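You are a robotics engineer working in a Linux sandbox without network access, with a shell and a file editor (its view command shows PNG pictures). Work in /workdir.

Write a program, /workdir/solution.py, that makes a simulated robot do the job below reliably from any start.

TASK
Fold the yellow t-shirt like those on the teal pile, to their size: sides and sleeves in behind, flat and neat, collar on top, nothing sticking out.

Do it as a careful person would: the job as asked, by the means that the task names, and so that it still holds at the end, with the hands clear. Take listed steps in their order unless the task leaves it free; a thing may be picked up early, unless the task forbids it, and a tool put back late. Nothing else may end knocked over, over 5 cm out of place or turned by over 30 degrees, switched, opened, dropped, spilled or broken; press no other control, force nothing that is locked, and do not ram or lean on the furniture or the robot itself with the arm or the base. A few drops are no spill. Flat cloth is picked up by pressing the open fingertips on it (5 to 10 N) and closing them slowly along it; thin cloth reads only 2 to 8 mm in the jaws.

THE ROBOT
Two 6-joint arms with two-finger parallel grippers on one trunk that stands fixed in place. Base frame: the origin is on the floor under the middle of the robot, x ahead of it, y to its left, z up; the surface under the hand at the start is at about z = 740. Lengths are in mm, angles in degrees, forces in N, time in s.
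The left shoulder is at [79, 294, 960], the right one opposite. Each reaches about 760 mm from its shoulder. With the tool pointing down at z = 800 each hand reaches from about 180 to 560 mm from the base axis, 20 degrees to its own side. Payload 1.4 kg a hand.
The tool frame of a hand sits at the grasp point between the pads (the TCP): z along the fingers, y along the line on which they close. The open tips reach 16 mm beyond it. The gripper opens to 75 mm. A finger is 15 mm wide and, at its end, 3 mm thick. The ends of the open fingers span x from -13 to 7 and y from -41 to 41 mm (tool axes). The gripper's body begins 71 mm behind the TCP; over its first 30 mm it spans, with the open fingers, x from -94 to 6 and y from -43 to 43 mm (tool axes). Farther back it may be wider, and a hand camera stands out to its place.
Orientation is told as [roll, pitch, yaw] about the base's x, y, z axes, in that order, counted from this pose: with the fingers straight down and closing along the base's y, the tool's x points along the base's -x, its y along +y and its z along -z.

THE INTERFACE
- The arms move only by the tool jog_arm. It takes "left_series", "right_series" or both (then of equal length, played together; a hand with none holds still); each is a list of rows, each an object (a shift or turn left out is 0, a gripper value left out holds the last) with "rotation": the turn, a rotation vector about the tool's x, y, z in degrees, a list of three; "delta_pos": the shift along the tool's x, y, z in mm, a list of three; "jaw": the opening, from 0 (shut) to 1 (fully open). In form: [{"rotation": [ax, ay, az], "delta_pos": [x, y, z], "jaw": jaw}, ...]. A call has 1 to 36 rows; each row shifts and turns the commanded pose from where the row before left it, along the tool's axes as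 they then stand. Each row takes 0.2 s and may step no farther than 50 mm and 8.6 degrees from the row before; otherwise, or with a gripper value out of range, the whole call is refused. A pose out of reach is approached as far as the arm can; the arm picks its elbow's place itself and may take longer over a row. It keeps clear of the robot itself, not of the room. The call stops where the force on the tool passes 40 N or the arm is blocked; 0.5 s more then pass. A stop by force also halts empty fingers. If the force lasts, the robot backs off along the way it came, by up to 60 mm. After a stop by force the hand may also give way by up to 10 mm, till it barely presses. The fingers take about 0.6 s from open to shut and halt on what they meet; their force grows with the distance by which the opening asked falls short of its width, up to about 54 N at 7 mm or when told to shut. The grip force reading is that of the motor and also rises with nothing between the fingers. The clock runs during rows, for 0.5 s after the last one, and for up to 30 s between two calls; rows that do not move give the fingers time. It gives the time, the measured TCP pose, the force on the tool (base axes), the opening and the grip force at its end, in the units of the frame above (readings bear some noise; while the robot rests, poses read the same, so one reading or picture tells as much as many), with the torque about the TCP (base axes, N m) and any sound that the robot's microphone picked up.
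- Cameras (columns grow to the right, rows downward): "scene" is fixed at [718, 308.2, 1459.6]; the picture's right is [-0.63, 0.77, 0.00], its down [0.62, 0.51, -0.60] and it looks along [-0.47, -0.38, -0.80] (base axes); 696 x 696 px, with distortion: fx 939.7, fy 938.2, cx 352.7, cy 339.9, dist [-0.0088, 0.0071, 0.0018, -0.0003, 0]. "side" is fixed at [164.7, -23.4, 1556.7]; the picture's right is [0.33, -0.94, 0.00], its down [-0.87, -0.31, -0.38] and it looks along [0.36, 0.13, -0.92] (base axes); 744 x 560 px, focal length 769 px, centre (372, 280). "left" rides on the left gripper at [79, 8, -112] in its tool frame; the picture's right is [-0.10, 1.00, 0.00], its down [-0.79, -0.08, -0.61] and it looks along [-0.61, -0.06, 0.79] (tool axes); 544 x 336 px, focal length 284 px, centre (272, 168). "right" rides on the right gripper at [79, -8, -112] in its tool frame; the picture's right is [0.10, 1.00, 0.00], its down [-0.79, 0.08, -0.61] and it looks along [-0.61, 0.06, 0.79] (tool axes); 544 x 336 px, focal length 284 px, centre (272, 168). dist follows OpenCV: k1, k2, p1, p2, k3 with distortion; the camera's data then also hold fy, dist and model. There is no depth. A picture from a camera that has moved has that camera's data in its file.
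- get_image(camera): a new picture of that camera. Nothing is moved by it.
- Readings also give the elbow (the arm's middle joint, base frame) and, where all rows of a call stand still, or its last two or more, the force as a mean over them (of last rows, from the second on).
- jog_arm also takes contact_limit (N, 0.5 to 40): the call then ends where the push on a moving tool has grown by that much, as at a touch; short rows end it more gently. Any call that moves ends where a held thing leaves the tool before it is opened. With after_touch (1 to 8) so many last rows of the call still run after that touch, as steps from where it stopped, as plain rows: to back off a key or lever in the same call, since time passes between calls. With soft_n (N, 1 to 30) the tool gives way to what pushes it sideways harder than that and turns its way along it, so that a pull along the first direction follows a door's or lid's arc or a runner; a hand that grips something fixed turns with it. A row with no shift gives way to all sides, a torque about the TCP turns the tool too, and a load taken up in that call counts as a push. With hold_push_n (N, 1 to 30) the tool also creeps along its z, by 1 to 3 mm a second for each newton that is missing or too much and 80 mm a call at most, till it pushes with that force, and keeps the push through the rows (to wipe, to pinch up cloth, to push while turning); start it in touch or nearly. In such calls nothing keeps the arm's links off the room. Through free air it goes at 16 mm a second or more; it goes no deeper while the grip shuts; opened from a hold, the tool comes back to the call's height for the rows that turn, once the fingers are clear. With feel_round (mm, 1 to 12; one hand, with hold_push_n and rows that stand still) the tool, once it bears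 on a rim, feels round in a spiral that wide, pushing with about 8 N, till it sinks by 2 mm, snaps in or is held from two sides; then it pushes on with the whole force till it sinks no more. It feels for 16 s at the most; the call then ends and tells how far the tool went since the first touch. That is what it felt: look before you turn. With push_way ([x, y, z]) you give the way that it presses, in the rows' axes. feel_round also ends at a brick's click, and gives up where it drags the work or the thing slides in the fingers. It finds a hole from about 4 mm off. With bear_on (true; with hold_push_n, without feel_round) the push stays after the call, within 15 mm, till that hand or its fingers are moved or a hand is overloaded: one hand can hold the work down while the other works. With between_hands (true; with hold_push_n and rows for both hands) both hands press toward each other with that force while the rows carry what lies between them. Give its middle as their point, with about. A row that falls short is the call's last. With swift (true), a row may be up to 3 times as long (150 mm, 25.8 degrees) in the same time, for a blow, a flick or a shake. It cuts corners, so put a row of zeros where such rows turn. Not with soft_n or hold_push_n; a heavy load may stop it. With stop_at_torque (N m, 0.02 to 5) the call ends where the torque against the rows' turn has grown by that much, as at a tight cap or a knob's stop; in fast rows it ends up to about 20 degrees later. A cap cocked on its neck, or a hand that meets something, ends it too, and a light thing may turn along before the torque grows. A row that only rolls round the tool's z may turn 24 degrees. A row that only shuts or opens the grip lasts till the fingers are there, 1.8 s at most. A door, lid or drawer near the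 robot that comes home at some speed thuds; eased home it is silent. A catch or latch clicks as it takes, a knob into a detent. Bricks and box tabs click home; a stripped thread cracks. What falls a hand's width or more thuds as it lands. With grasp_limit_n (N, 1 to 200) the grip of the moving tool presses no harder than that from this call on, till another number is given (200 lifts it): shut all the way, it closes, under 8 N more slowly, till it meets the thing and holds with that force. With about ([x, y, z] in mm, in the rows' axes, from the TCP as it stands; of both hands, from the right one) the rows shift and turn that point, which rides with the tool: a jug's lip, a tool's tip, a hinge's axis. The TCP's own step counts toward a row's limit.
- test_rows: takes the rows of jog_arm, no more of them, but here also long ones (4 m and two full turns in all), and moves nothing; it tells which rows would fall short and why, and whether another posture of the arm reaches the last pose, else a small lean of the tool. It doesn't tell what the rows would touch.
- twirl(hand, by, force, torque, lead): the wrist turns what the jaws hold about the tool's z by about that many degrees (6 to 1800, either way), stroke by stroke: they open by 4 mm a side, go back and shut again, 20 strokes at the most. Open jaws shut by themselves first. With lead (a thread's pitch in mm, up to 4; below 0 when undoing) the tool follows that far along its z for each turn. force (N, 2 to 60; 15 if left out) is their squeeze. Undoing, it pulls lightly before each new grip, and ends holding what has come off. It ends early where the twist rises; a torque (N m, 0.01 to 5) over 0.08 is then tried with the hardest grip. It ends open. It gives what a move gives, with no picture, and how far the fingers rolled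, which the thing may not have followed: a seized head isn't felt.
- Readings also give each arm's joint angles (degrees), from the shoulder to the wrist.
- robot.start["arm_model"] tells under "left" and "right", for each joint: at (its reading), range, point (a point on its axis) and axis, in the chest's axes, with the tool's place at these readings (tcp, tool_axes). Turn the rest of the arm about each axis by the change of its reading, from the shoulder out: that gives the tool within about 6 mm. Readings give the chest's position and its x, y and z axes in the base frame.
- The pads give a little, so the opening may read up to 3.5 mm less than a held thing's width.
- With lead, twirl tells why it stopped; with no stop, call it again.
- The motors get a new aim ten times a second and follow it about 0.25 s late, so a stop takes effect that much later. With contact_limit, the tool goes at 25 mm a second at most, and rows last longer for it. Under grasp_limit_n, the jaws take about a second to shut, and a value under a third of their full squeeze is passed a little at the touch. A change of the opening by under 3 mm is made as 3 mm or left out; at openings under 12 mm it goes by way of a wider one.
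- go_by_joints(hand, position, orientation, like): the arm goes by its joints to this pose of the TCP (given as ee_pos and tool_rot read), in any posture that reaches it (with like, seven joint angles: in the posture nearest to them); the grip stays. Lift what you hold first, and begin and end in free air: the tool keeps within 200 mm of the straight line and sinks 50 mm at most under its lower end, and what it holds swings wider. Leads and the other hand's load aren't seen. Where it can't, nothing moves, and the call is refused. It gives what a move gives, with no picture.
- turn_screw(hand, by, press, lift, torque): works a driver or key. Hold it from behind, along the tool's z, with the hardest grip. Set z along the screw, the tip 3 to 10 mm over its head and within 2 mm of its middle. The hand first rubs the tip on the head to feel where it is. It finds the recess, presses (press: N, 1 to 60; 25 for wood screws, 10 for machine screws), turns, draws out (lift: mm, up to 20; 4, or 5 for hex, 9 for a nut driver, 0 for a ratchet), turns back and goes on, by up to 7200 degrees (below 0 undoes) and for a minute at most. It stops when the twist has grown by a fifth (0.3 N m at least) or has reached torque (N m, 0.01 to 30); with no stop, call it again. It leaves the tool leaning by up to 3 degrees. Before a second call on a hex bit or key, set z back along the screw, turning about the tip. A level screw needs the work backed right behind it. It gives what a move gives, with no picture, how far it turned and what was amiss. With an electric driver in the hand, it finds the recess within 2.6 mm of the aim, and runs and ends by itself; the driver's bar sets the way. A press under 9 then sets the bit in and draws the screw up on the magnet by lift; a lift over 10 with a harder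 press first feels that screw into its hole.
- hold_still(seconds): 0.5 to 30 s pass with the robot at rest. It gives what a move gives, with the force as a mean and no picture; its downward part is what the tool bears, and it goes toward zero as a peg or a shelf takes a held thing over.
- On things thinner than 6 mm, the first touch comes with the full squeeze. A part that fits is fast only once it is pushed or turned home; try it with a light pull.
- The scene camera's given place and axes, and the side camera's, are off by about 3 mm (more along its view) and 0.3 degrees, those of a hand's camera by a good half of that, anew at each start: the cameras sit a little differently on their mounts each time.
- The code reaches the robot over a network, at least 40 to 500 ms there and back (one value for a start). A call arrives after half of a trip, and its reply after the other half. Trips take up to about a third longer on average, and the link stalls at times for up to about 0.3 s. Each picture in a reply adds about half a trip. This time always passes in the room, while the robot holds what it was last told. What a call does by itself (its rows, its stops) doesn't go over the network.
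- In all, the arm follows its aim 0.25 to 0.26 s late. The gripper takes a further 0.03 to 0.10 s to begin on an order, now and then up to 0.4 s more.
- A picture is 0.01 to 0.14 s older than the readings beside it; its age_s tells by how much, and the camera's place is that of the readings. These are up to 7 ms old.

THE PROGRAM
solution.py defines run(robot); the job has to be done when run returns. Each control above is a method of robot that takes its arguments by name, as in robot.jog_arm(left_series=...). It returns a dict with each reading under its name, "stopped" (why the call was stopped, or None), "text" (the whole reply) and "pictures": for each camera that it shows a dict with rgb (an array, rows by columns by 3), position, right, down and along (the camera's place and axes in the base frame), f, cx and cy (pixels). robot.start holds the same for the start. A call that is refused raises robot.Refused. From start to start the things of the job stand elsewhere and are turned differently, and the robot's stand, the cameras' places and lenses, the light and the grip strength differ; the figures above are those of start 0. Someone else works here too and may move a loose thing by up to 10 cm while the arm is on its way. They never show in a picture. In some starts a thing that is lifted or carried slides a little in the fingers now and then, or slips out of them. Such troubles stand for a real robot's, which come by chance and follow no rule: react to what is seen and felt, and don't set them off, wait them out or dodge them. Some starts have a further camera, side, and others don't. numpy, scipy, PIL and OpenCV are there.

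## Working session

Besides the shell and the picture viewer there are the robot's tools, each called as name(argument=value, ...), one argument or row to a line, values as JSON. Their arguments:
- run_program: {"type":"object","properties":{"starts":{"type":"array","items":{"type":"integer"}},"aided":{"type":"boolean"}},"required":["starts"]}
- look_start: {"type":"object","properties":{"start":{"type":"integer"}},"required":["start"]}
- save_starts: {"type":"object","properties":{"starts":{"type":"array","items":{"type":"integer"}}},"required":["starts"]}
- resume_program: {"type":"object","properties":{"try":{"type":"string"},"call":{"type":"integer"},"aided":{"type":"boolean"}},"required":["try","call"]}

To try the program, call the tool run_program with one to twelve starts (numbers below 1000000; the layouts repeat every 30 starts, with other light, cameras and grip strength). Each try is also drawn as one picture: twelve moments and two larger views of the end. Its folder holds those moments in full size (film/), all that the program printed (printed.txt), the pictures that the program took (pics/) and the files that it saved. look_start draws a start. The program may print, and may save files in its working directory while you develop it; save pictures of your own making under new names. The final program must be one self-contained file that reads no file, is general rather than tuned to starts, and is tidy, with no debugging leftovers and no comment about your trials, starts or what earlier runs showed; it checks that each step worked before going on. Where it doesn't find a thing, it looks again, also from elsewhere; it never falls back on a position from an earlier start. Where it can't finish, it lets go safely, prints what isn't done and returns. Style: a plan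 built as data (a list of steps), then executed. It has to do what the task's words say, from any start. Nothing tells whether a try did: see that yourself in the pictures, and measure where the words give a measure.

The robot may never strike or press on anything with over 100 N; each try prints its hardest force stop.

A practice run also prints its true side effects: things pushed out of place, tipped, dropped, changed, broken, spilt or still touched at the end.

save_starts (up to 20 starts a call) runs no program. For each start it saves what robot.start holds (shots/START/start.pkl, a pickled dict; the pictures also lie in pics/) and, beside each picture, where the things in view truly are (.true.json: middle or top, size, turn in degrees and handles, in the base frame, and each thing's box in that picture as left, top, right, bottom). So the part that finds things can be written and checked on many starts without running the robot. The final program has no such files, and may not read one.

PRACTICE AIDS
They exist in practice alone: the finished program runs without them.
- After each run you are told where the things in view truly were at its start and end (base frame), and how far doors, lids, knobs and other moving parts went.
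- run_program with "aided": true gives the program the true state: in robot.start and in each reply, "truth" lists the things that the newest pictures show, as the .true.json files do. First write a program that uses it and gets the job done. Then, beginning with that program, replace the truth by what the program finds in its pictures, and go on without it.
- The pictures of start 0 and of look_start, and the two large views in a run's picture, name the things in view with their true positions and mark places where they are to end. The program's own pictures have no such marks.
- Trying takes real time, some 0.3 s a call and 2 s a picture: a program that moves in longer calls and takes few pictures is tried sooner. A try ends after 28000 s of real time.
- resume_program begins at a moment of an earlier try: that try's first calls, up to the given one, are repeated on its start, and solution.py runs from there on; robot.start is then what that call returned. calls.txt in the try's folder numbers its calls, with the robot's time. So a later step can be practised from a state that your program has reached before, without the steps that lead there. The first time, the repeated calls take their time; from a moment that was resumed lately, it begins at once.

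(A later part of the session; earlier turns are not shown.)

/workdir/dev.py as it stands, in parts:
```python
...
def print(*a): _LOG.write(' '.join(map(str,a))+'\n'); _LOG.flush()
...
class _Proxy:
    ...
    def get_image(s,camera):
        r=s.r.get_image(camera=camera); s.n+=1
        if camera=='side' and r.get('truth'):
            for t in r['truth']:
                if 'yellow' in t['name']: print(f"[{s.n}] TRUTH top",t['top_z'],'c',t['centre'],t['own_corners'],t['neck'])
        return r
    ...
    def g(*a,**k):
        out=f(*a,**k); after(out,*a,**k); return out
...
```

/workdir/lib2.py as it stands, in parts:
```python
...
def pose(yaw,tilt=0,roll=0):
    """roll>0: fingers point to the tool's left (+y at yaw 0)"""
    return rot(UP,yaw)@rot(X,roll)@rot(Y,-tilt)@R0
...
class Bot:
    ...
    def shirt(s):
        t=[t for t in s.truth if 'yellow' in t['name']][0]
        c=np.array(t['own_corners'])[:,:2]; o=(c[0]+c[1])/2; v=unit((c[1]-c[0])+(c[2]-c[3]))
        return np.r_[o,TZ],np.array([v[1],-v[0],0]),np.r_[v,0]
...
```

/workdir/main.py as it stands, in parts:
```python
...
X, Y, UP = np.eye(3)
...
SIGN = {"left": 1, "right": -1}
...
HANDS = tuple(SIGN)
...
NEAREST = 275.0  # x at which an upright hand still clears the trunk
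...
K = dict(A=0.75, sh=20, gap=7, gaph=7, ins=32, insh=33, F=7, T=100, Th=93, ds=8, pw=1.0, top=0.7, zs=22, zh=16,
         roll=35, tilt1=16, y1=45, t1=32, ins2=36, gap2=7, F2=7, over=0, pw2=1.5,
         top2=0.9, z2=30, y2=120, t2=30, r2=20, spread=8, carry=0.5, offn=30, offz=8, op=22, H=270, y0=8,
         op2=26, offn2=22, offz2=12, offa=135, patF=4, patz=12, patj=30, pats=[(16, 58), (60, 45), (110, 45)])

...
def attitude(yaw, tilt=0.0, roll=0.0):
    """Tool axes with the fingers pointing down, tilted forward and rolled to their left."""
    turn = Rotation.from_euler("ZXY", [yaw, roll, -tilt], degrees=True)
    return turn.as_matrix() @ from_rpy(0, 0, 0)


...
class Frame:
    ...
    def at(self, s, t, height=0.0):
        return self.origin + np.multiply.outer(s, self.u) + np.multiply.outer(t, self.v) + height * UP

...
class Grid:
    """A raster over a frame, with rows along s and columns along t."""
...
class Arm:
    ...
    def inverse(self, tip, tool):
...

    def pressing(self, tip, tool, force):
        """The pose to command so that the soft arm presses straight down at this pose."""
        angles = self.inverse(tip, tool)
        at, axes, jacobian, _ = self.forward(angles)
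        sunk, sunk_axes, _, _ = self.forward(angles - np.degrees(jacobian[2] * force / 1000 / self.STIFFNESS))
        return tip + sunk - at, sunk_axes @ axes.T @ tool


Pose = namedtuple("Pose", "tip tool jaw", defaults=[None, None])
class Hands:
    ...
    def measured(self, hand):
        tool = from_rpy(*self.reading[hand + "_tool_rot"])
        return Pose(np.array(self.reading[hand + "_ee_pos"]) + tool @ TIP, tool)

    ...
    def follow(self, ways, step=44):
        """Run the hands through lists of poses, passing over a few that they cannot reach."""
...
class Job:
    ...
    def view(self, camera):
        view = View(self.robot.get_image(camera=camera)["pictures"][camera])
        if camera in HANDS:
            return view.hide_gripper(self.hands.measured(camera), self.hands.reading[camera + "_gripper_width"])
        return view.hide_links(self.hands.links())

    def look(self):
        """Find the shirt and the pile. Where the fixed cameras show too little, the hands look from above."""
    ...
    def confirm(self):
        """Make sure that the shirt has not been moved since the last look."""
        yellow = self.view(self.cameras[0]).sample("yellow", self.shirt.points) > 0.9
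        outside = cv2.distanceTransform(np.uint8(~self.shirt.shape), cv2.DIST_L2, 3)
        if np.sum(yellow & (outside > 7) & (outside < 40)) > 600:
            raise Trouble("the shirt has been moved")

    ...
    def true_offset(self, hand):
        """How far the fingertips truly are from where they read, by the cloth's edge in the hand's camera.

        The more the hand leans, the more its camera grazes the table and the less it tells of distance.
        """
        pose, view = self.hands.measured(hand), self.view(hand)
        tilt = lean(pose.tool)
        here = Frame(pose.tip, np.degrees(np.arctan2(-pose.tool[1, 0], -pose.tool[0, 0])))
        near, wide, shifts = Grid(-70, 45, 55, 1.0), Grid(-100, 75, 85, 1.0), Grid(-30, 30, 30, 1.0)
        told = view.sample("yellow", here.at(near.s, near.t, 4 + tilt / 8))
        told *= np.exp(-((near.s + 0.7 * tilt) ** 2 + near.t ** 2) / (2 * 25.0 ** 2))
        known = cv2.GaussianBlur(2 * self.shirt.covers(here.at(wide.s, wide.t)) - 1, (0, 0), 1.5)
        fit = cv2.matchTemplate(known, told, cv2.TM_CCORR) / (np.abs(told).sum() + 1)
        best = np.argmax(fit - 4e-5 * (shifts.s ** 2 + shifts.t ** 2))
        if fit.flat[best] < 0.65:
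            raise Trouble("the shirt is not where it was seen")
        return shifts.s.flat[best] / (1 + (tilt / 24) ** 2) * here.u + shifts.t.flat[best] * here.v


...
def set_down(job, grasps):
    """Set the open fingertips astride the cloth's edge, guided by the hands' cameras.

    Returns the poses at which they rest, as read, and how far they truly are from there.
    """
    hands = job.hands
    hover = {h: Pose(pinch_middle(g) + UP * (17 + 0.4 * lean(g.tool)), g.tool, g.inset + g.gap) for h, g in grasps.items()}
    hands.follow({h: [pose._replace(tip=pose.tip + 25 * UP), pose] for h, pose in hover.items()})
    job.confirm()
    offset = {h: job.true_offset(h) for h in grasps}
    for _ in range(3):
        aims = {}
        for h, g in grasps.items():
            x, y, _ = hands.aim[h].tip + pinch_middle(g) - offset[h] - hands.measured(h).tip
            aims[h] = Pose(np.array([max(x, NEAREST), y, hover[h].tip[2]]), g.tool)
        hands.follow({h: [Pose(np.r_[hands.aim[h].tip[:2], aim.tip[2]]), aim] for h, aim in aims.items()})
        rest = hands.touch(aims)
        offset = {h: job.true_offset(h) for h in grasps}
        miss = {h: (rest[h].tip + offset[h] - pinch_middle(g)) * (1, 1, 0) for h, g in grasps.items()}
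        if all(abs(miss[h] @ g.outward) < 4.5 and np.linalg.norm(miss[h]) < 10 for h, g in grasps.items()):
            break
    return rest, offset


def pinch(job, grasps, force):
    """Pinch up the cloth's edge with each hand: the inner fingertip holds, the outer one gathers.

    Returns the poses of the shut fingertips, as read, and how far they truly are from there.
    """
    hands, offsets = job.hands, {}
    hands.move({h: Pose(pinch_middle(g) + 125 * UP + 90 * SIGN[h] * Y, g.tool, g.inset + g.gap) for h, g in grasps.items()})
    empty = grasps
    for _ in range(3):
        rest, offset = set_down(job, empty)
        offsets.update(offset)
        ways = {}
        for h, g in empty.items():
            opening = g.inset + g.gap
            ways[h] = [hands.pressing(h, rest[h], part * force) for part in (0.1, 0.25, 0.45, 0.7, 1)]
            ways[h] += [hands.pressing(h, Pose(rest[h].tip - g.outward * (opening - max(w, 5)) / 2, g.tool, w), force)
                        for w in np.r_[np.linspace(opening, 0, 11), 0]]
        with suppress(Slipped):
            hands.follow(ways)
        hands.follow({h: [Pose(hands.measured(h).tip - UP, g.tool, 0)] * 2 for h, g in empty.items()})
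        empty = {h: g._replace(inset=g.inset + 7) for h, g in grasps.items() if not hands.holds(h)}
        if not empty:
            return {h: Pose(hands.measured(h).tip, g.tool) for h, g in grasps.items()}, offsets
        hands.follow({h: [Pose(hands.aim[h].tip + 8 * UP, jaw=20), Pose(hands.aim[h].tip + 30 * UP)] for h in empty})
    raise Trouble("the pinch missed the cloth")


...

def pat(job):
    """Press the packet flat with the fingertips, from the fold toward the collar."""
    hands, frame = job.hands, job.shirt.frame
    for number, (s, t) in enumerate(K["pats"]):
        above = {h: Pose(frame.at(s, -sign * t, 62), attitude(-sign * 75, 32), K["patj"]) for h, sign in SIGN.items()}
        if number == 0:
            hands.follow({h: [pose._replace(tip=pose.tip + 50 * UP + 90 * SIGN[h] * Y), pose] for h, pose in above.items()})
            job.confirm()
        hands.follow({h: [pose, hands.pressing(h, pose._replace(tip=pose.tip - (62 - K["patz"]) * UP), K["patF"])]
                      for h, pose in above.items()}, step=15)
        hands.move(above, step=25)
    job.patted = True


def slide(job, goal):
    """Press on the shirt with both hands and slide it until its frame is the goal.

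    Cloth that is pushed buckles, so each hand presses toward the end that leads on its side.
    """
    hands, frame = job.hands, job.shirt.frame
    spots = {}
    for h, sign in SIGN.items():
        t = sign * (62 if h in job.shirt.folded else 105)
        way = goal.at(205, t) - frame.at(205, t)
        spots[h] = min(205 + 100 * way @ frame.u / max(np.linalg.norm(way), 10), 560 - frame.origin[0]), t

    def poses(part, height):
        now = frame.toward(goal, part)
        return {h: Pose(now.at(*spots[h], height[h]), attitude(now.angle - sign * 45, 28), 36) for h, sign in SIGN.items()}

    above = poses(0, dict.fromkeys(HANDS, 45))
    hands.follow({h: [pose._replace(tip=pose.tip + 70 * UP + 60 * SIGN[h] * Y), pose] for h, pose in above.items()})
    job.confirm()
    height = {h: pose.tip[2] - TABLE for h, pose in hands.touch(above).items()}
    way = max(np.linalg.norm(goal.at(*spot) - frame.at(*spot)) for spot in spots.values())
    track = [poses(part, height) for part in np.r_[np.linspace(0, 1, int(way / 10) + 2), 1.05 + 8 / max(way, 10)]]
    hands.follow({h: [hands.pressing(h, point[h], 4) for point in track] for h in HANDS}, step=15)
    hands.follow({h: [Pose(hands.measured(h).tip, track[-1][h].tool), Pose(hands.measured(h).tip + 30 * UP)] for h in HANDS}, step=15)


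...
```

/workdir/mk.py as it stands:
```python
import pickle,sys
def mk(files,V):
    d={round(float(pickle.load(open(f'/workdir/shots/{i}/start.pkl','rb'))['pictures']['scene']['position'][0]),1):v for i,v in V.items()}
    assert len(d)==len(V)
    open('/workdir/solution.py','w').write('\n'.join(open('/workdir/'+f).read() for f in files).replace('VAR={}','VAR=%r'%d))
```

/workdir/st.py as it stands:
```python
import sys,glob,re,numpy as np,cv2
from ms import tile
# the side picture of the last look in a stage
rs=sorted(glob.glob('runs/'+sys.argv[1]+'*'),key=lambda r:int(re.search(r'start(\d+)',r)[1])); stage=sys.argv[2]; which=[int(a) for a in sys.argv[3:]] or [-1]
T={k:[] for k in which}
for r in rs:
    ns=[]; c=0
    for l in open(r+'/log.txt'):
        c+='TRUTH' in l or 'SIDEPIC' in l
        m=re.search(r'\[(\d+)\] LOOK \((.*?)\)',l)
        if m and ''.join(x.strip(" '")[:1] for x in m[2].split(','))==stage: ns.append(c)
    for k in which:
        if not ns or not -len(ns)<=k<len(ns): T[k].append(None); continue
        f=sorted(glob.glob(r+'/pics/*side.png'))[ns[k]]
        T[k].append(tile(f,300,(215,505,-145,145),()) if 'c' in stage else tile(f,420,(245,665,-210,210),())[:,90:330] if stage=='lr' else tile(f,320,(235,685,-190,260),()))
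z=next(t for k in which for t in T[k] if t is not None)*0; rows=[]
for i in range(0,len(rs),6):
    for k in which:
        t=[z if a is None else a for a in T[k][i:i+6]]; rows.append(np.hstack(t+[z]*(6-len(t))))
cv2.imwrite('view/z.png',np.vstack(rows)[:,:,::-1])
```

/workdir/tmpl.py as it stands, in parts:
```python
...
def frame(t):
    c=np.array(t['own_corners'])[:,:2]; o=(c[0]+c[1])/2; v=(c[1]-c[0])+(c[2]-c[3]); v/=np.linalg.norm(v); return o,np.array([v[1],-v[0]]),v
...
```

```bash
cd /workdir && cp main.py main_021.py && python3 - <<'E'
s=open('main.py').read()
s=s.replace('''    def pressing(self, tip, tool, force):
        """The pose to command''','''    def eased(self, tip, tool):
        """These tool axes, leant a little away from the shoulder if the elbow would be too straight."""
        axis = np.cross(tip - self.points[0], UP)
        nudge = Rotation.from_rotvec(1.5 * axis / np.linalg.norm(axis), degrees=True).as_matrix()
        for _ in range(6):
            if self.inverse(tip, tool)[2] < 35:
                tool = nudge @ tool
        return tool

    def pressing(self, tip, tool, force):
        """The pose to command''')
s=s.replace('''            aims[h] = Pose(np.array([max(x, NEAREST), y, hover[h].tip[2]]), g.tool)
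''','''            tip = np.array([max(x, NEAREST), y, hover[h].tip[2]])
            aims[h] = Pose(tip, hands.arm[h].eased(tip, g.tool))
''')
s=s.replace("/ 2, g.tool, w), force)","/ 2, rest[h].tool, w), force)")
s=s.replace("hands.follow({h: [Pose(hands.measured(h).tip - UP, g.tool, 0)] * 2 for h, g in empty.items()})","hands.follow({h: [Pose(hands.measured(h).tip - UP, rest[h].tool, 0)] * 2 for h in empty})")
s=s.replace("return {h: Pose(hands.measured(h).tip, g.tool) for h, g in grasps.items()}, offsets","return {h: Pose(hands.measured(h).tip, hands.aim[h].tool) for h in grasps}, offsets")
s=s.replace("Grid(-100, 75, 85, 1.0), Grid(-30, 30, 30, 1.0)","Grid(-100, 75, 97, 1.0), Grid(-30, 30, 42, 1.0)")
s=s.replace('''    for number, (s, t) in enumerate(K["pats"]):
''','''    for s, t, s2, t2, z, force in K["strokes"]:
        tools = {h: attitude(-sign * 75, 32) for h, sign in SIGN.items()}
        hands.follow({h: [Pose(frame.at(s, -sign * t, 112) + 90 * sign * Y, tools[h], K["strj"]), Pose(frame.at(s, -sign * t, 62))] for h, sign in SIGN.items()})
        hands.follow({h: [hands.pressing(h, Pose(frame.at(a, -sign * b, z), tools[h]), force) for a, b in ((s, t), (s2, t2))] + [Pose(frame.at(s2, -sign * t2, 62), tools[h])]
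                      for h, sign in SIGN.items()}, step=12)
        job.look()
    for number, (s, t) in enumerate(K["pats"]):
''')
s=s.replace("patj=30,","patj=30, strokes=[], strj=24,")
open('main.py','w').write(s)
d=open('dev.py').read()
d=d.replace("t['own_corners'],t['neck'])","t['own_corners'],t['neck']); print(f'[{s.n}] CORNERS',t['corners'],t['lies_open'])")
open('dev.py','w').write(d)
from mk import mk
V1=dict(strokes=[(150,42,160,100,12,2)]); V2=dict(strokes=[(150,42,160,100,17,0)]); V3=dict(strokes=[(115,40,175,95,14,1)]); V4=dict(strokes=[(158,66,160,74,10,3)])
Y=dict(y1=55)
mk(['main.py','dev.py'],{17:V1,39:V2,13:V3,4:V4,15:V1,18:V2,28:V3,27:{**V4,**Y},25:{**V1,**Y},23:{**V2,**Y},5:{**V3,**Y},14:{**V1,**Y}})
E
python3 -c "import solution"; rm -f log.txt
```

```text
(no output)
```

run_program(
  starts=[17,39,13,4,15,18,28,27,25,23,5,14],
  aided=true,
)

```text
start 17: the program ran to its end; ended at 147 s after 87 calls; force stops 0; side effects: none; picture: runs/022_start17/film.png
truly, at the start (base frame, mm): yellow t-shirt middle [505.0, 2.0, 742.0], its own corners (two of the hem, then the upper outer ends) [[335.0, -188.0, 742.0], [273.0, 107.0, 742.0], [556.0, 248.0, 743.0], [651.0, -202.0, 743.0]], the middle of its top edge [681.0, 39.0, 742.0], 100% lying open; folded teal t-shirt middle [395.0, -397.0, 770.0], turned -92.0 degrees; folded teal t-shirt middle [401.0, -393.0, 750.0], turned -95.0 degrees
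truly, at the end (base frame, mm): yellow t-shirt middle [345.0, -38.0, 754.0], its own corners (two of the hem, then the upper outer ends) [[266.0, -76.0, 749.0], [265.0, -11.0, 750.0], [320.0, -28.0, 748.0], [344.0, -74.0, 752.0]], the middle of its top edge [251.0, -55.0, 747.0], 28% lying open; folded teal t-shirt middle [395.0, -397.0, 770.0], turned -92.0 degrees; glazed lid middle [414.0, 495.0, 758.0], turned 0.0 degrees; folded teal t-shirt middle [401.0, -393.0, 750.0], turned -95.0 degrees; short divider middle [414.0, 675.0, 770.0], turned 0.0 degrees; divider rack middle [414.0, 675.0, 753.0], turned -90.0 degrees; short divider middle [414.0, 707.0, 770.0], turned 0.0 degrees

start 39: the program ran to its end; ended at 150 s after 86 calls; force stops 0; side effects: none; picture: runs/022_start39/film.png
truly, at the start (base frame, mm): yellow t-shirt middle [395.0, 121.0, 742.0], its own corners (two of the hem, then the upper outer ends) [[187.0, -26.0, 742.0], [193.0, 275.0, 742.0], [500.0, 349.0, 743.0], [492.0, -111.0, 743.0]], the middle of its top edge [575.0, 118.0, 742.0], 100% lying open; folded teal t-shirt middle [312.0, -290.0, 770.0], turned -84.0 degrees; folded teal t-shirt middle [318.0, -282.0, 750.0], turned -87.0 degrees; glazed lid middle [364.0, 645.0, 758.0], turned 0.0 degrees
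truly, at the end (base frame, mm): yellow t-shirt middle [361.0, -11.0, 753.0], its own corners (two of the hem, then the upper outer ends) [[279.0, -58.0, 748.0], [281.0, 22.0, 751.0], [350.0, 24.0, 750.0], [363.0, -29.0, 745.0]], the middle of its top edge [263.0, -17.0, 742.0], 30% lying open; folded teal t-shirt middle [312.0, -290.0, 770.0], turned -84.0 degrees; folded teal t-shirt middle [318.0, -282.0, 750.0], turned -87.0 degrees; glazed lid middle [364.0, 645.0, 758.0], turned 0.0 degrees; short divider middle [364.0, 825.0, 770.0], turned 0.0 degrees; divider rack middle [364.0, 825.0, 753.0], turned -90.0 degrees; short divider middle [364.0, 857.0, 770.0], turned 0.0 degrees

start 13: the program ran to its end; ended at 155 s after 82 calls; force stops 0; side effects: none; picture: runs/022_start13/film.png
truly, at the start (base frame, mm): yellow t-shirt middle [494.0, 53.0, 742.0], its own corners (two of the hem, then the upper outer ends) [[296.0, -106.0, 742.0], [282.0, 194.0, 742.0], [584.0, 288.0, 743.0], [605.0, -172.0, 743.0]], the middle of its top edge [674.0, 62.0, 742.0], 100% lying open; folded teal t-shirt middle [360.0, -417.0, 770.0], turned -93.0 degrees; folded teal t-shirt middle [365.0, -412.0, 750.0], turned -95.0 degrees
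truly, at the end (base frame, mm): yellow t-shirt middle [320.0, -13.0, 753.0], its own corners (two of the hem, then the upper outer ends) [[233.0, -40.0, 755.0], [244.0, 45.0, 751.0], [311.0, 20.0, 755.0], [302.0, -43.0, 746.0]], the middle of its top edge [225.0, -12.0, 748.0], 30% lying open; folded teal t-shirt middle [360.0, -417.0, 770.0], turned -93.0 degrees; folded teal t-shirt middle [365.0, -412.0, 750.0], turned -95.0 degrees; glazed lid middle [414.0, 545.0, 758.0], turned 0.0 degrees; short divider middle [414.0, 725.0, 770.0], turned 0.0 degrees; divider rack middle [414.0, 725.0, 753.0], turned -90.0 degrees; short divider middle [414.0, 757.0, 770.0], turned 0.0 degrees

start 4: the program ran to its end; ended at 138 s after 88 calls; force stops 0; side effects: none; picture: runs/022_start4/film.png
truly, at the start (base frame, mm): yellow t-shirt middle [465.0, 48.0, 742.0], its own corners (two of the hem, then the upper outer ends) [[239.0, -68.0, 742.0], [286.0, 229.0, 742.0], [601.0, 260.0, 743.0], [528.0, -195.0, 743.0]], the middle of its top edge [643.0, 20.0, 742.0], 100% lying open; folded teal t-shirt middle [443.0, -389.0, 770.0], turned -97.0 degrees; folded teal t-shirt middle [448.0, -384.0, 750.0], turned -99.0 degrees; glazed lid middle [414.0, 545.0, 758.0], turned 0.0 degrees
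truly, at the end (base frame, mm): yellow t-shirt middle [366.0, 14.0, 753.0], its own corners (two of the hem, then the upper outer ends) [[268.0, -20.0, 750.0], [270.0, 47.0, 751.0], [343.0, 58.0, 755.0], [363.0, -13.0, 762.0]], the middle of its top edge [275.0, 13.0, 746.0], 29% lying open; glazed lid middle [414.0, 545.0, 758.0], turned 0.0 degrees; folded teal t-shirt middle [443.0, -389.0, 770.0], turned -97.0 degrees; folded teal t-shirt middle [448.0, -384.0, 750.0], turned -99.0 degrees; short divider middle [414.0, 725.0, 770.0], turned 0.0 degrees; divider rack middle [414.0, 725.0, 753.0], turned -90.0 degrees; short divider middle [414.0, 757.0, 770.0], turned 0.0 degrees

start 15: the program ran to its end; ended at 139 s after 82 calls; force stops 0; side effects: none; picture: runs/022_start15/film.png
truly, at the start (base frame, mm): yellow t-shirt middle [457.0, 123.0, 742.0], its own corners (two of the hem, then the upper outer ends) [[230.0, 7.0, 742.0], [278.0, 305.0, 742.0], [593.0, 335.0, 743.0], [520.0, -120.0, 743.0]], the middle of its top edge [634.0, 95.0, 742.0], 100% lying open; folded teal t-shirt middle [413.0, -344.0, 770.0], turned -94.0 degrees; folded teal t-shirt middle [419.0, -339.0, 750.0], turned -97.0 degrees; glazed lid middle [414.0, 595.0, 758.0], turned 0.0 degrees
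truly, at the end (base frame, mm): yellow t-shirt middle [351.0, 32.0, 753.0], its own corners (two of the hem, then the upper outer ends) [[259.0, 4.0, 751.0], [265.0, 70.0, 750.0], [354.0, 53.0, 747.0], [328.0, -6.0, 749.0]], the middle of its top edge [259.0, 41.0, 748.0], 28% lying open; folded teal t-shirt middle [413.0, -344.0, 770.0], turned -94.0 degrees; folded teal t-shirt middle [419.0, -339.0, 750.0], turned -97.0 degrees

start 18: the program ran to its end; ended at 134 s after 86 calls; force stops 0; side effects: none; picture: runs/022_start18/film.png
truly, at the start (base frame, mm): yellow t-shirt middle [466.0, -55.0, 742.0], its own corners (two of the hem, then the upper outer ends) [[280.0, -229.0, 742.0], [244.0, 70.0, 742.0], [539.0, 185.0, 743.0], [593.0, -272.0, 743.0]], the middle of its top edge [645.0, -34.0, 742.0], 100% lying open; folded teal t-shirt middle [428.0, -516.0, 770.0], turned -89.0 degrees; folded teal t-shirt middle [434.0, -511.0, 750.0], turned -92.0 degrees
truly, at the end (base frame, mm): yellow t-shirt middle [362.0, -4.0, 751.0], its own corners (two of the hem, then the upper outer ends) [[268.0, -54.0, 751.0], [279.0, 36.0, 749.0], [350.0, 2.0, 744.0], [372.0, -32.0, 745.0]], the middle of its top edge [266.0, -2.0, 748.0], 32% lying open; folded teal t-shirt middle [428.0, -516.0, 770.0], turned -89.0 degrees; glazed lid middle [414.0, 445.0, 758.0], turned 0.0 degrees; folded teal t-shirt middle [434.0, -511.0, 750.0], turned -92.0 degrees

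start 28: the program ran to its end; ended at 146 s after 90 calls; force stops 1, the hardest at 40 N; side effects: none; picture: runs/022_start28/film.png
truly, at the start (base frame, mm): yellow t-shirt middle [470.0, 96.0, 742.0], its own corners (two of the hem, then the upper outer ends) [[289.0, -83.0, 742.0], [245.0, 215.0, 742.0], [537.0, 338.0, 743.0], [603.0, -118.0, 743.0]], the middle of its top edge [648.0, 122.0, 742.0], 100% lying open; folded teal t-shirt middle [428.0, -348.0, 770.0], turned -78.0 degrees; folded teal t-shirt middle [432.0, -338.0, 750.0], turned -80.0 degrees
truly, at the end (base frame, mm): yellow t-shirt middle [263.0, -63.0, 751.0], its own corners (two of the hem, then the upper outer ends) [[183.0, -76.0, 745.0], [185.0, -22.0, 747.0], [221.0, -47.0, 745.0], [251.0, -71.0, 745.0]], the middle of its top edge [175.0, -50.0, 733.0], 30% lying open; folded teal t-shirt middle [428.0, -348.0, 770.0], turned -78.0 degrees; glazed lid middle [414.0, 595.0, 758.0], turned 0.0 degrees; folded teal t-shirt middle [432.0, -338.0, 750.0], turned -80.0 degrees; divider rack middle [414.0, 775.0, 753.0], turned -90.0 degrees

start 27: the program ran to its end; ended at 149 s after 94 calls; force stops 0; side effects: none; picture: runs/022_start27/film.png
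truly, at the start (base frame, mm): yellow t-shirt middle [451.0, 85.0, 742.0], its own corners (two of the hem, then the upper outer ends) [[233.0, -47.0, 742.0], [260.0, 253.0, 742.0], [572.0, 305.0, 743.0], [531.0, -154.0, 743.0]], the middle of its top edge [630.0, 69.0, 742.0], 100% lying open; folded teal t-shirt middle [459.0, -367.0, 770.0], turned -89.0 degrees; folded teal t-shirt middle [465.0, -362.0, 750.0], turned -92.0 degrees; glazed lid middle [414.0, 595.0, 758.0], turned 0.0 degrees
truly, at the end (base frame, mm): yellow t-shirt middle [356.0, 0.0, 751.0], its own corners (two of the hem, then the upper outer ends) [[281.0, -35.0, 749.0], [277.0, 44.0, 753.0], [332.0, 57.0, 753.0], [302.0, -34.0, 748.0]], the middle of its top edge [259.0, 17.0, 743.0], 30% lying open; folded teal t-shirt middle [459.0, -367.0, 770.0], turned -89.0 degrees; folded teal t-shirt middle [465.0, -362.0, 750.0], turned -92.0 degrees

start 25: the program ran to its end; ended at 147 s after 86 calls; force stops 0; side effects: none; picture: runs/022_start25/film.png
truly, at the start (base frame, mm): yellow t-shirt middle [410.0, -4.0, 742.0], its own corners (two of the hem, then the upper outer ends) [[182.0, -117.0, 742.0], [234.0, 180.0, 742.0], [549.0, 205.0, 743.0], [469.0, -248.0, 743.0]], the middle of its top edge [587.0, -35.0, 742.0], 100% lying open; folded teal t-shirt middle [364.0, -428.0, 770.0], turned -73.0 degrees; folded teal t-shirt middle [368.0, -418.0, 750.0], turned -75.0 degrees
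truly, at the end (base frame, mm): yellow t-shirt middle [355.0, 11.0, 752.0], its own corners (two of the hem, then the upper outer ends) [[277.0, -19.0, 749.0], [286.0, 49.0, 750.0], [315.0, 69.0, 749.0], [310.0, -19.0, 748.0]], the middle of its top edge [259.0, 26.0, 742.0], 30% lying open; folded teal t-shirt middle [364.0, -428.0, 770.0], turned -73.0 degrees; glazed lid middle [364.0, 495.0, 758.0], turned 0.0 degrees; folded teal t-shirt middle [368.0, -418.0, 750.0], turned -75.0 degrees

start 23: the program ran to its end; ended at 137 s after 82 calls; force stops 0; side effects: none; picture: runs/022_start23/film.png
truly, at the start (base frame, mm): yellow t-shirt middle [454.0, -43.0, 742.0], its own corners (two of the hem, then the upper outer ends) [[248.0, -192.0, 742.0], [250.0, 109.0, 742.0], [556.0, 186.0, 743.0], [553.0, -274.0, 743.0]], the middle of its top edge [634.0, -44.0, 742.0], 100% lying open; folded teal t-shirt middle [365.0, -473.0, 770.0], turned -104.0 degrees; folded teal t-shirt middle [369.0, -470.0, 750.0], turned -106.0 degrees; glazed lid middle [414.0, 445.0, 758.0], turned 0.0 degrees
truly, at the end (base frame, mm): yellow t-shirt middle [355.0, 36.0, 752.0], its own corners (two of the hem, then the upper outer ends) [[266.0, 8.0, 756.0], [274.0, 102.0, 754.0], [310.0, 104.0, 752.0], [360.0, 1.0, 754.0]], the middle of its top edge [257.0, 24.0, 748.0], 32% lying open; folded teal t-shirt middle [365.0, -473.0, 770.0], turned -104.0 degrees; folded teal t-shirt middle [369.0, -470.0, 750.0], turned -106.0 degrees; glazed lid middle [414.0, 445.0, 758.0], turned 0.0 degrees

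start 5: the program ran to its end; ended at 172 s after 112 calls; force stops 1, the hardest at 40 N; side effects: none; picture: runs/022_start5/film.png
truly, at the start (base frame, mm): yellow t-shirt middle [453.0, -45.0, 742.0], its own corners (two of the hem, then the upper outer ends) [[255.0, -205.0, 742.0], [241.0, 96.0, 742.0], [543.0, 190.0, 743.0], [565.0, -270.0, 743.0]], the middle of its top edge [633.0, -36.0, 742.0], 100% lying open; folded teal t-shirt middle [414.0, -486.0, 770.0], turned -65.0 degrees; folded teal t-shirt middle [416.0, -476.0, 750.0], turned -68.0 degrees
truly, at the end (base frame, mm): yellow t-shirt middle [251.0, 59.0, 750.0], its own corners (two of the hem, then the upper outer ends) [[188.0, 14.0, 740.0], [183.0, 86.0, 726.0], [224.0, 85.0, 752.0], [217.0, 40.0, 745.0]], the middle of its top edge [179.0, 48.0, 705.0], 29% lying open; folded teal t-shirt middle [414.0, -486.0, 770.0], turned -65.0 degrees; folded teal t-shirt middle [416.0, -476.0, 750.0], turned -68.0 degrees; glazed lid middle [414.0, 445.0, 758.0], turned 0.0 degrees

start 14: the program ran to its end; ended at 164 s after 90 calls; force stops 0; side effects: none; picture: runs/022_start14/film.png
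truly, at the start (base frame, mm): yellow t-shirt middle [430.0, 53.0, 742.0], its own corners (two of the hem, then the upper outer ends) [[211.0, -78.0, 742.0], [240.0, 222.0, 742.0], [552.0, 272.0, 743.0], [508.0, -186.0, 743.0]], the middle of its top edge [609.0, 35.0, 742.0], 100% lying open; folded teal t-shirt middle [324.0, -381.0, 770.0], turned -103.0 degrees; folded teal t-shirt middle [328.0, -377.0, 750.0], turned -105.0 degrees
truly, at the end (base frame, mm): yellow t-shirt middle [352.0, 15.0, 751.0], its own corners (two of the hem, then the upper outer ends) [[270.0, -11.0, 750.0], [281.0, 64.0, 749.0], [308.0, 13.0, 746.0], [351.0, -28.0, 749.0]], the middle of its top edge [260.0, 0.0, 748.0], 32% lying open; folded teal t-shirt middle [324.0, -381.0, 770.0], turned -103.0 degrees; folded teal t-shirt middle [328.0, -377.0, 750.0], turned -105.0 degrees
```

```bash
cd /workdir && python3 sm.py 022 2 | cut -c1-200 | grep -v "^    lrc"; python3 an.py 022; python3 st.py 022 lrc 0 1
```

```text
4 {strokes=[(158, 66, 160, 74, 10, 3)]} :[264,77]-8.7 slid :[269,12]-1.0 P3.3/2.4 r:[267,6]-0.3 P3.7/3.4 
    lr:[263,11]0.0 k0.944 L[85,81,79,91,89] R[84,85,85,87,89] [179,400] top766 P3.7/3.7 
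5 {strokes=[(115, 40, 175, 95, 14, 1)], y1=55} :[247,-55]2.7 slid :[271,-6]2.3 P4.9/3.0 r:[268,-15]2.0 P1.9/3.0 
    lr:[263,-17]3.3 k0.949 L[86,85,88,88,90] R[80,87,86,88,88] [391,179] top779 P3.4/3.8 
13 {strokes=[(115, 40, 175, 95, 14, 1)]} :[295,48]2.7 slid :[269,10]-0.3 P2.9/2.9 r:[264,7]-1.7 P4.8/2.9 
    lr:[260,15]-1.3 k0.963 L[85,87,87,91,92] R[85,87,88,90,91] [183,392] top767 P3.1/2.9 
14 {strokes=[(150, 42, 160, 100, 12, 2)], y1=55} :[230,74]-5.7 slid :[273,13]-0.7 P3.6/3.2 r:[268,11]-1.7 slid r:[266,-2]-0.3 P4.0/4.0 
    lr:[261,10]0.0 k0.951 L[83,91,94,94,93] R[85,89,89,93,94] [188,391] top768 P3.6/3.2 
15 {strokes=[(150, 42, 160, 100, 12, 2)]} :[260,155]-9.0 slid :[269,5]0.7 P2.5/3.8 r:[266,1]0.0 P2.4/2.5 
    lr:[260,10]0.0 k0.938 L[87,81,82,88,90] R[83,85,86,87,88] [391,179] top766 P3.6/3.4 
17 {strokes=[(150, 42, 160, 100, 12, 2)]} :[303,-40]12.0 slid :[267,9]-0.7 P3.2/1.8 r:[261,-7]1.0 P3.0/3.0 
    lr:[254,1]0.7 k0.924 L[83,84,82,84,84] R[84,85,83,82,84] [172,390] top764 P3.2/3.0 
18 {strokes=[(150, 42, 160, 100, 17, 0)]} :[263,-80]6.7 slid :[268,16]-1.7 P3.1/4.2 r:[265,11]-1.3 slid r:[264,-5]-0.7 P3.5/4.6 
    lr:[259,2]0.0 k0.965 L[86,88,88,87,87] R[84,89,89,87,87] [178,391] top765 P3.3/3.3 
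23 {strokes=[(150, 42, 160, 100, 17, 0)], y1=55} :[251,-43]-0.3 slid :[271,2]1.0 P3.1/3.1 r:[266,-6]0.7 P4.3/3.1 
    lr:[263,1]1.3 k0.944 L[82,86,86,90,91] R[83,87,87,90,91] [183,387] top768 P4.3/3.4 
25 {strokes=[(150, 42, 160, 100, 12, 2)], y1=55} :[208,30]-10.0 slid :[269,2]0.7 P2.4/2.4 r:[267,-1]-2.0 P3.1/3.5 
    lr:[262,3]-1.0 k0.938 L[83,85,86,86,86] R[88,84,83,86,88] [175,389] top766 P3.6/3.9 
27 {strokes=[(158, 66, 160, 74, 10, 3)], y1=55} :[248,105]-5.0 slid :[269,20]-2.3 P2.2/2.4 r:[263,14]-4.0 slid r:[263,5]-2.7 P3.1/4.1 
    lr:[260,7]-1.7 k0.958 L[86,90,89,90,88] R[86,91,90,90,91] [182,388] top768 P3.8/3.8 
28 {strokes=[(115, 40, 175, 95, 14, 1)]} :[273,69]8.3 slid :[269,12]-1.0 P3.2/3.2 r:[265,9]-1.3 P4.8/2.4 
    lr:[259,18]-1.7 k0.941 L[86,84,83,86,88] R[82,85,84,87,89] [178,391] top764 P2.9/3.1 
39 {strokes=[(150, 42, 160, 100, 17, 0)]} :[187,124]-1.3 slid :[275,11]-1.0 P2.6/3.6 r:[272,8]-1.7 P4.3/3.0 
    lr:[267,15]-1.3 k0.956 L[86,86,86,87,87] R[87,86,87,87,87] [392,175] top763 P3.3/3.0 
022_start4 ol[-1 3]r[6 -8] r: R87 78 dneck[-6 -11] ol[2 7]r[-5 3] lr: L97 R81 dneck[-2 9] pinch l[-31 65] r[-30 -57]
022_start5 ol[8 17]r[-6 -6] r: R78 91 dneck[-4 -10] ol[-2 4]r[7 -22] lr: L85 R93 dneck[-5 11] pinch l[-28 66] r[-35 -77]
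022_start13 ol[7 14]r[3 8] r: R84 83 dneck[-5 -15] ol[2 7]r[6 2] lr: L98 R85 dneck[-3 7] pinch l[-24 78] r[-22 -63]
022_start14 ol[8 23]r[3 -1] r: R84 83 dneck[-5 -12] ol[0 1]r[7 -7] lr: L103 R84 dneck[-4 7] pinch l[-32 85] r[-32 -64]
022_start15 ol[7 1]r[5 -4] r: R87 86 dneck[-2 -11] ol[4 3]r[9 -10] lr: L89 R89 dneck[-6 12] pinch l[-24 65] r[-27 -64]
022_start17 ol[-9 0]r[1 -0] r: R86 77 dneck[-6 -10] ol[9 1]r[-1 -3] lr: L86 R82 dneck[-6 9] pinch l[-34 57] r[-30 -56]
022_start18 ol[4 6]r[5 -2] r: R86 82 dneck[-4 -5] ol[4 0]r[-8 10] lr: L88 R86 dneck[-3 12] pinch l[-31 61] r[-28 -59]
022_start23 ol[14 27]r[2 -1] r: R81 82 dneck[-8 -13] ol[-8 2]r[4 -4] lr: L97 R85 dneck[-2 8] pinch l[-42 79] r[-25 -67]
022_start25 ol[3 12]r[-10 -6] r: R90 81 dneck[-3 -25] ol[-3 -1]r[9 -30] lr: L89 R85 dneck[-3 12] pinch l[-30 67] r[-45 -60]
022_start27 ol[0 9]r[-7 2] r: R89 93 dneck[-7 -16] ol[3 6]r[10 -23] lr: L81 R98 dneck[-3 10] pinch l[-28 60] r[-42 -73]
022_start28 ol[6 4]r[5 1] r: R85 84 dneck[-4 -9] ol[9 5]r[10 -7] lr: L87 R90 dneck[-6 11] pinch l[-23 65] r[-20 -61]
022_start39 ol[-1 0]r[-4 -5] r: R87 80 dneck[-4 -13] ol[2 -1]r[1 -12] lr: L94 R80 dneck[-3 8] pinch l[-31 73] r[-34 -56]
```

View /workdir/view/z.png

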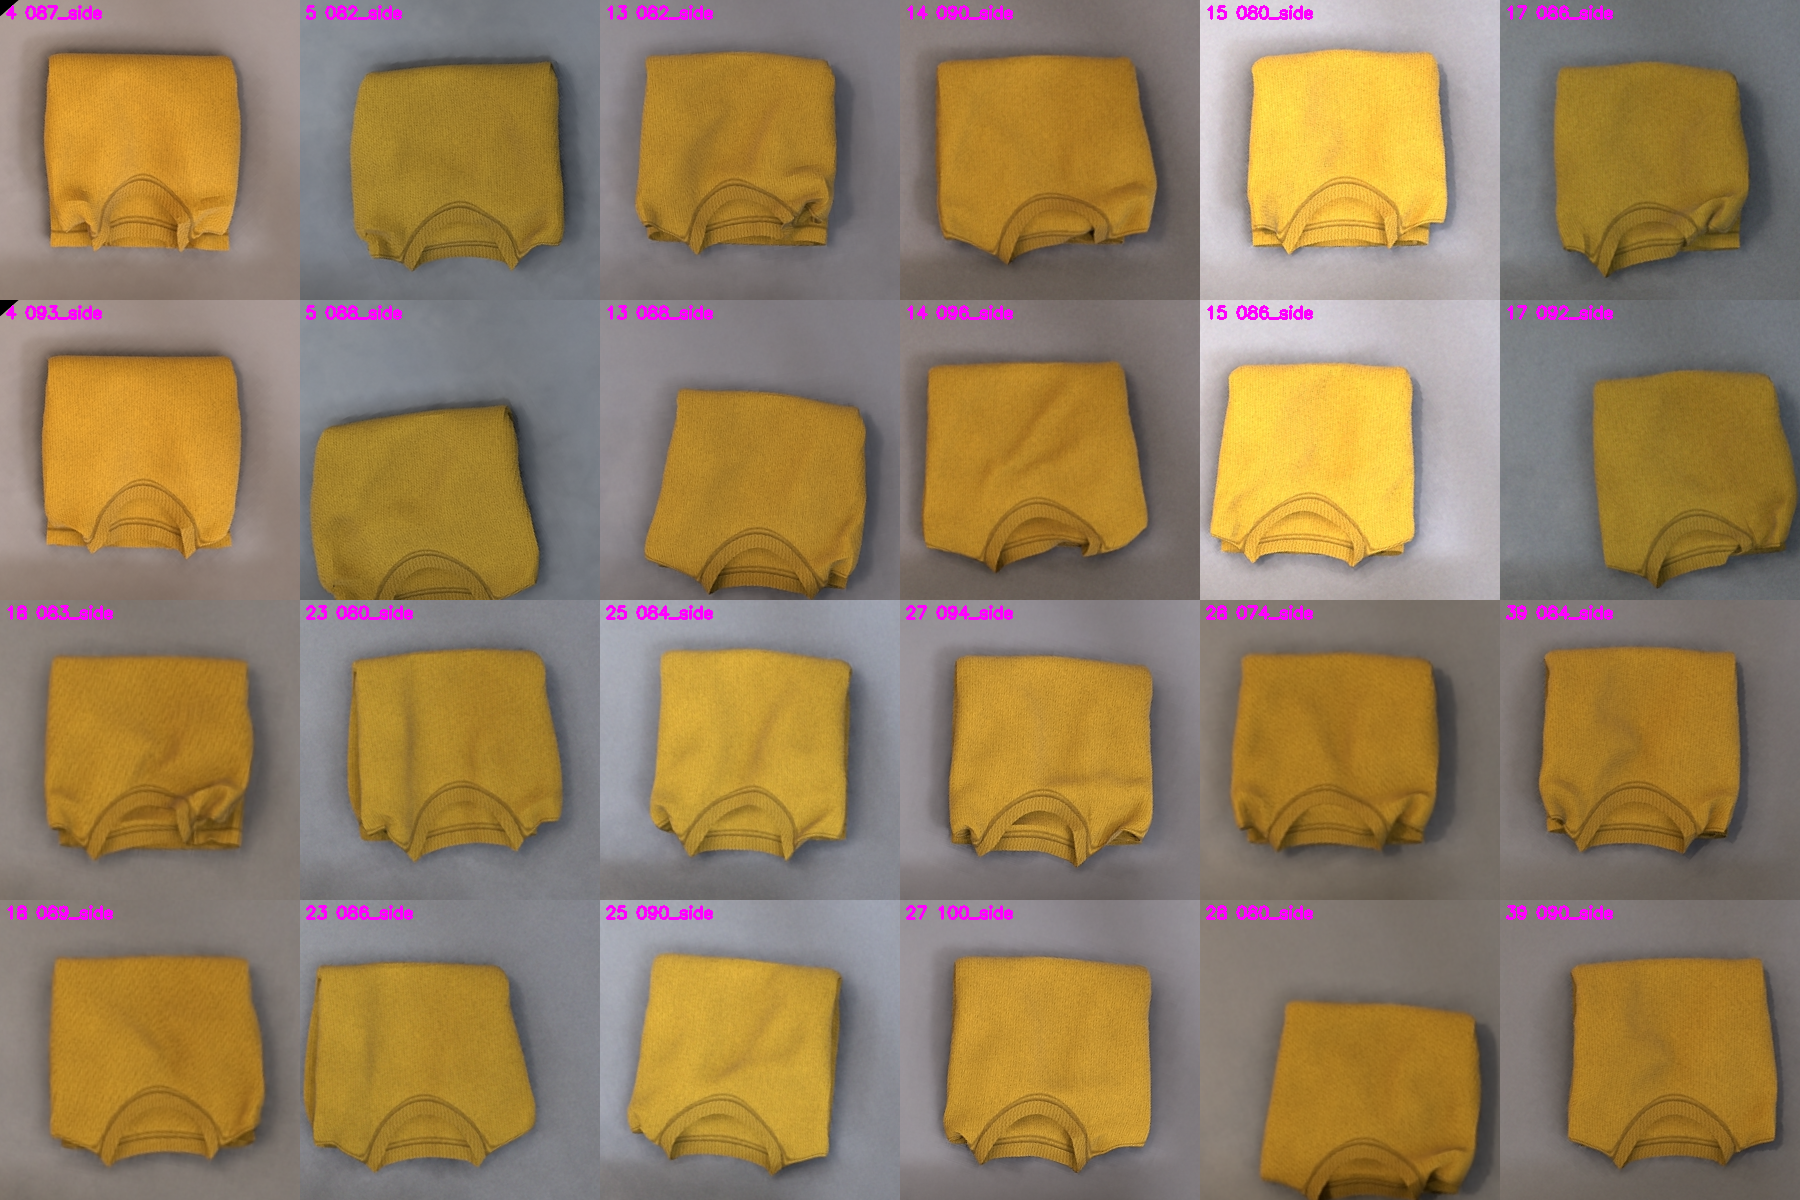

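```bash
cd /workdir && python3 sm.py 022 2 | grep -o "^[0-9]* \|lrc:.*" | sed 's/k0.*R\[[0-9,]*\]//' | tr '\n' ' ' | sed 's/ \([0-9][0-9]*\)  lrc/\n\1 lrc/g' | cut -c1-260; for s in 5 28; do grep -B3 -A3 "!!" runs/022_start$s/log.txt | cut -c1-200 | grep -v "TRUTH\|CORNERS"| head -14; done
```

```text
4      lrc:[455,10]179.7  [187,187] top781    lrc:[454,10]179.0  [189,191] top780    lrc:[455,11]179.7  [190,192] top775 5      lrc:[443,-7]182.0  [199,194] top780    lrc:[395,34]186.3  [211,197] top773 <!! stopped in row 6 (left hand): the force on the tool p
[78 479s t=117.5] pat:610 l cmd=[412.0, 61.0, 736.0] tip=[417.1, 58.9, 750.0] rot=[-1.0, -30.0, -74.0] F=[1.0, 0.0, 0.0] w=30.4 g=0.0
[78 479s t=117.5] pat:610 r cmd=[416.0, -76.0, 736.0] tip=[416.9, -74.5, 748.9] rot=[2.0, -30.0, 74.0] F=[-0.0, 0.0, 1.0] w=29.6 g=0.0
  !! stopped in row 6 (left hand): the force on the tool passed its limit at 40 N (the readings are from after the stop); the commanded pose is now the measured one
pat the packet flat: stopped in row 6 (left hand): the force on the tool passed its limit at 40 N (the readings are from after the stop); the commanded pose is now the measured one
[79 483s t=118.2] let_go:694 l cmd=[417.0, 59.0, 750.0] tip=[417.0, 58.9, 749.8] rot=[-1.0, -30.0, -74.0] F=[-1.0, -0.0, 2.0] w=30.4 g=0.0
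[79 483s t=118.2] let_go:694 r cmd=[417.0, -75.0, 749.0] tip=[416.7, -74.2, 748.8] rot=[2.0, -30.0, 74.0] F=[-1.0, 0.0, 0.0] w=29.6 g=0.0
--
[83 493s t=126.6] pat:601 r cmd=[286.0, -18.0, 802.0] tip=[284.1, -20.3, 802.6] rot=[0.0, -32.0, 75.0] F=[-1.0, -3.0, 1.0] w=23.6 g=0.1
[84 513s t=129.6] pat:602 l cmd=[211.0, 109.0, 802.0] tip=[225.8, 95.5, 759.8] rot=[2.0, -35.0, -76.0] F=[2.0, -2.0, 2.0] w=24.3 g=0.1
[84 513s t=129.6] pat:602 r cmd=[232.0, -80.0, 802.0] tip=[226.7, -82.1, 751.3] rot=[1.0, -31.0, 75.0] F=[1.0, 1.0, -1.0] w=23.6 g=0.1
  !! left hand out of reach, approached as far as the arm can: row 12 (row 12: the arm would meet the robot's body; short by 4.0 mm and 0.0 degrees)
[85 519s t=130.4] pat:602 l cmd=[211.0, 109.0, 802.0] tip=[225.9, 95.6, 759.8] rot=[2.0, -35.0, -76.0] F=[1.0, -2.0, 2.0] w=24.3 g=0.1
[85 519s t=130.4] pat:602 r cmd=[232.0, -80.0, 802.0] tip=[227.7, -81.9, 757.0] rot=[1.0, -31.0, 75.0] F=[0.0, 2.0, -3.0] w=23.6 g=0.0
  !! left hand out of reach, approached as far as the arm can: row 1 (row 1: the arm would meet the robot's body; short by 11.0 mm and 2.0 degrees)
[70 403s t=110.2] pat:610 l cmd=[425.0, 80.0, 736.0] tip=[426.9, 79.9, 744.5] rot=[-2.0, -30.0, -74.0] F=[0.0, 1.0, -1.0] w=29.8 g=0.1
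[70 403s t=110.2] pat:610 r cmd=[421.0, -56.0, 735.0] tip=[424.4, -53.9, 747.8] rot=[1.0, -30.0, 74.0] F=[0.0, 0.0, 1.0] w=29.8 g=0.0
  !! stopped in row 6 (right hand): the force on the tool passed its limit at 40 N (the readings are from after the stop); the commanded pose is now the measured one
pat the packet flat: stopped in row 6 (right hand): the force on the tool passed its limit at 40 N (the readings are from after the stop); the commanded pose is now the measured one
[71 404s t=110.9] let_go:694 l cmd=[427.0, 80.0, 744.0] tip=[426.9, 79.6, 744.5] rot=[-2.0, -30.0, -74.0] F=[-1.0, 0.0, -2.0] w=29.8 g=0.1
[71 404s t=110.9] let_go:694 r cmd=[424.0, -54.0, 748.0] tip=[424.3, -53.9, 747.6] rot=[1.0, -30.0, 74.0] F=[-1.0, -0.0, 2.0] w=29.8 g=0.1
```

```bash
cd /workdir && python3 - <<'E'
s=open('main.py').read()
a=s.index("def pat(job):"); b=s.index("def slide(job, goal):")
s=s[:a]+'''def pat(job):
    """Press the packet flat with the fingertips from the fold on, and smooth its shoulders outward."""
    hands, frame = job.hands, job.shirt.frame

    def poses(s, t, height):
        return {h: Pose(frame.at(s, -sign * t, height), attitude(-sign * 75, 32), K["patj"]) for h, sign in SIGN.items()}

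    above = poses(*K["pats"][0][:2], 62)
    hands.follow({h: [pose._replace(tip=pose.tip + 50 * UP + 90 * SIGN[h] * Y), pose] for h, pose in above.items()})
    job.confirm()
    for s, t, stroke in K["pats"]:
        track = [(poses(s, t, 55), 0), (poses(s, t, 24), 0)]
        track += [(poses(s, t, 24 - (24 - K["patz"]) * part), K["patF"] * part) for part in (0.25, 0.5, 0.75, 1)]
        track += [(poses(s, t + stroke * part, K["patz"]), K["patF"]) for part in (0.5, 1, 1)] + [(poses(s, t + stroke, 55), 0)]
        hands.follow({h: [hands.pressing(h, point[h], force) for point, force in track] for h in HANDS}, step=20)
        if K.get("tops"): job.view("side")
    job.patted = True


'''+s[b:]
s=s.replace("strokes=[], strj=24, pats=[(16, 58), (60, 45), (110, 45)]","pats=[(18, 58, 0), (60, 45, 0), (110, 45, 0), (157, 62, 12)]").replace("patj=30","patj=26")
open('main.py','w').write(s)
from mk import mk
A=dict(tops=1,pats=[(18,65,0),(18,28,0),(60,28,0),(60,62,0),(105,28,0),(105,62,0),(157,62,12)])
B=dict(tops=1,pats=[(157,62,12),(115,32,0),(75,32,0),(35,32,0),(18,65,0),(18,28,0)])
C=dict(tops=1,patF=7,pats=[(20,50,0),(60,35,0),(105,35,0),(157,62,10)])
Y=dict(y1=55)
mk(['main.py','dev.py'],{17:A,39:B,13:C,4:A,6:B,18:C,16:A,27:B,25:C,23:A,5:B,14:C})
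E
python3 -c "import solution"; rm -f log.txt
```

```text
(no output)
```

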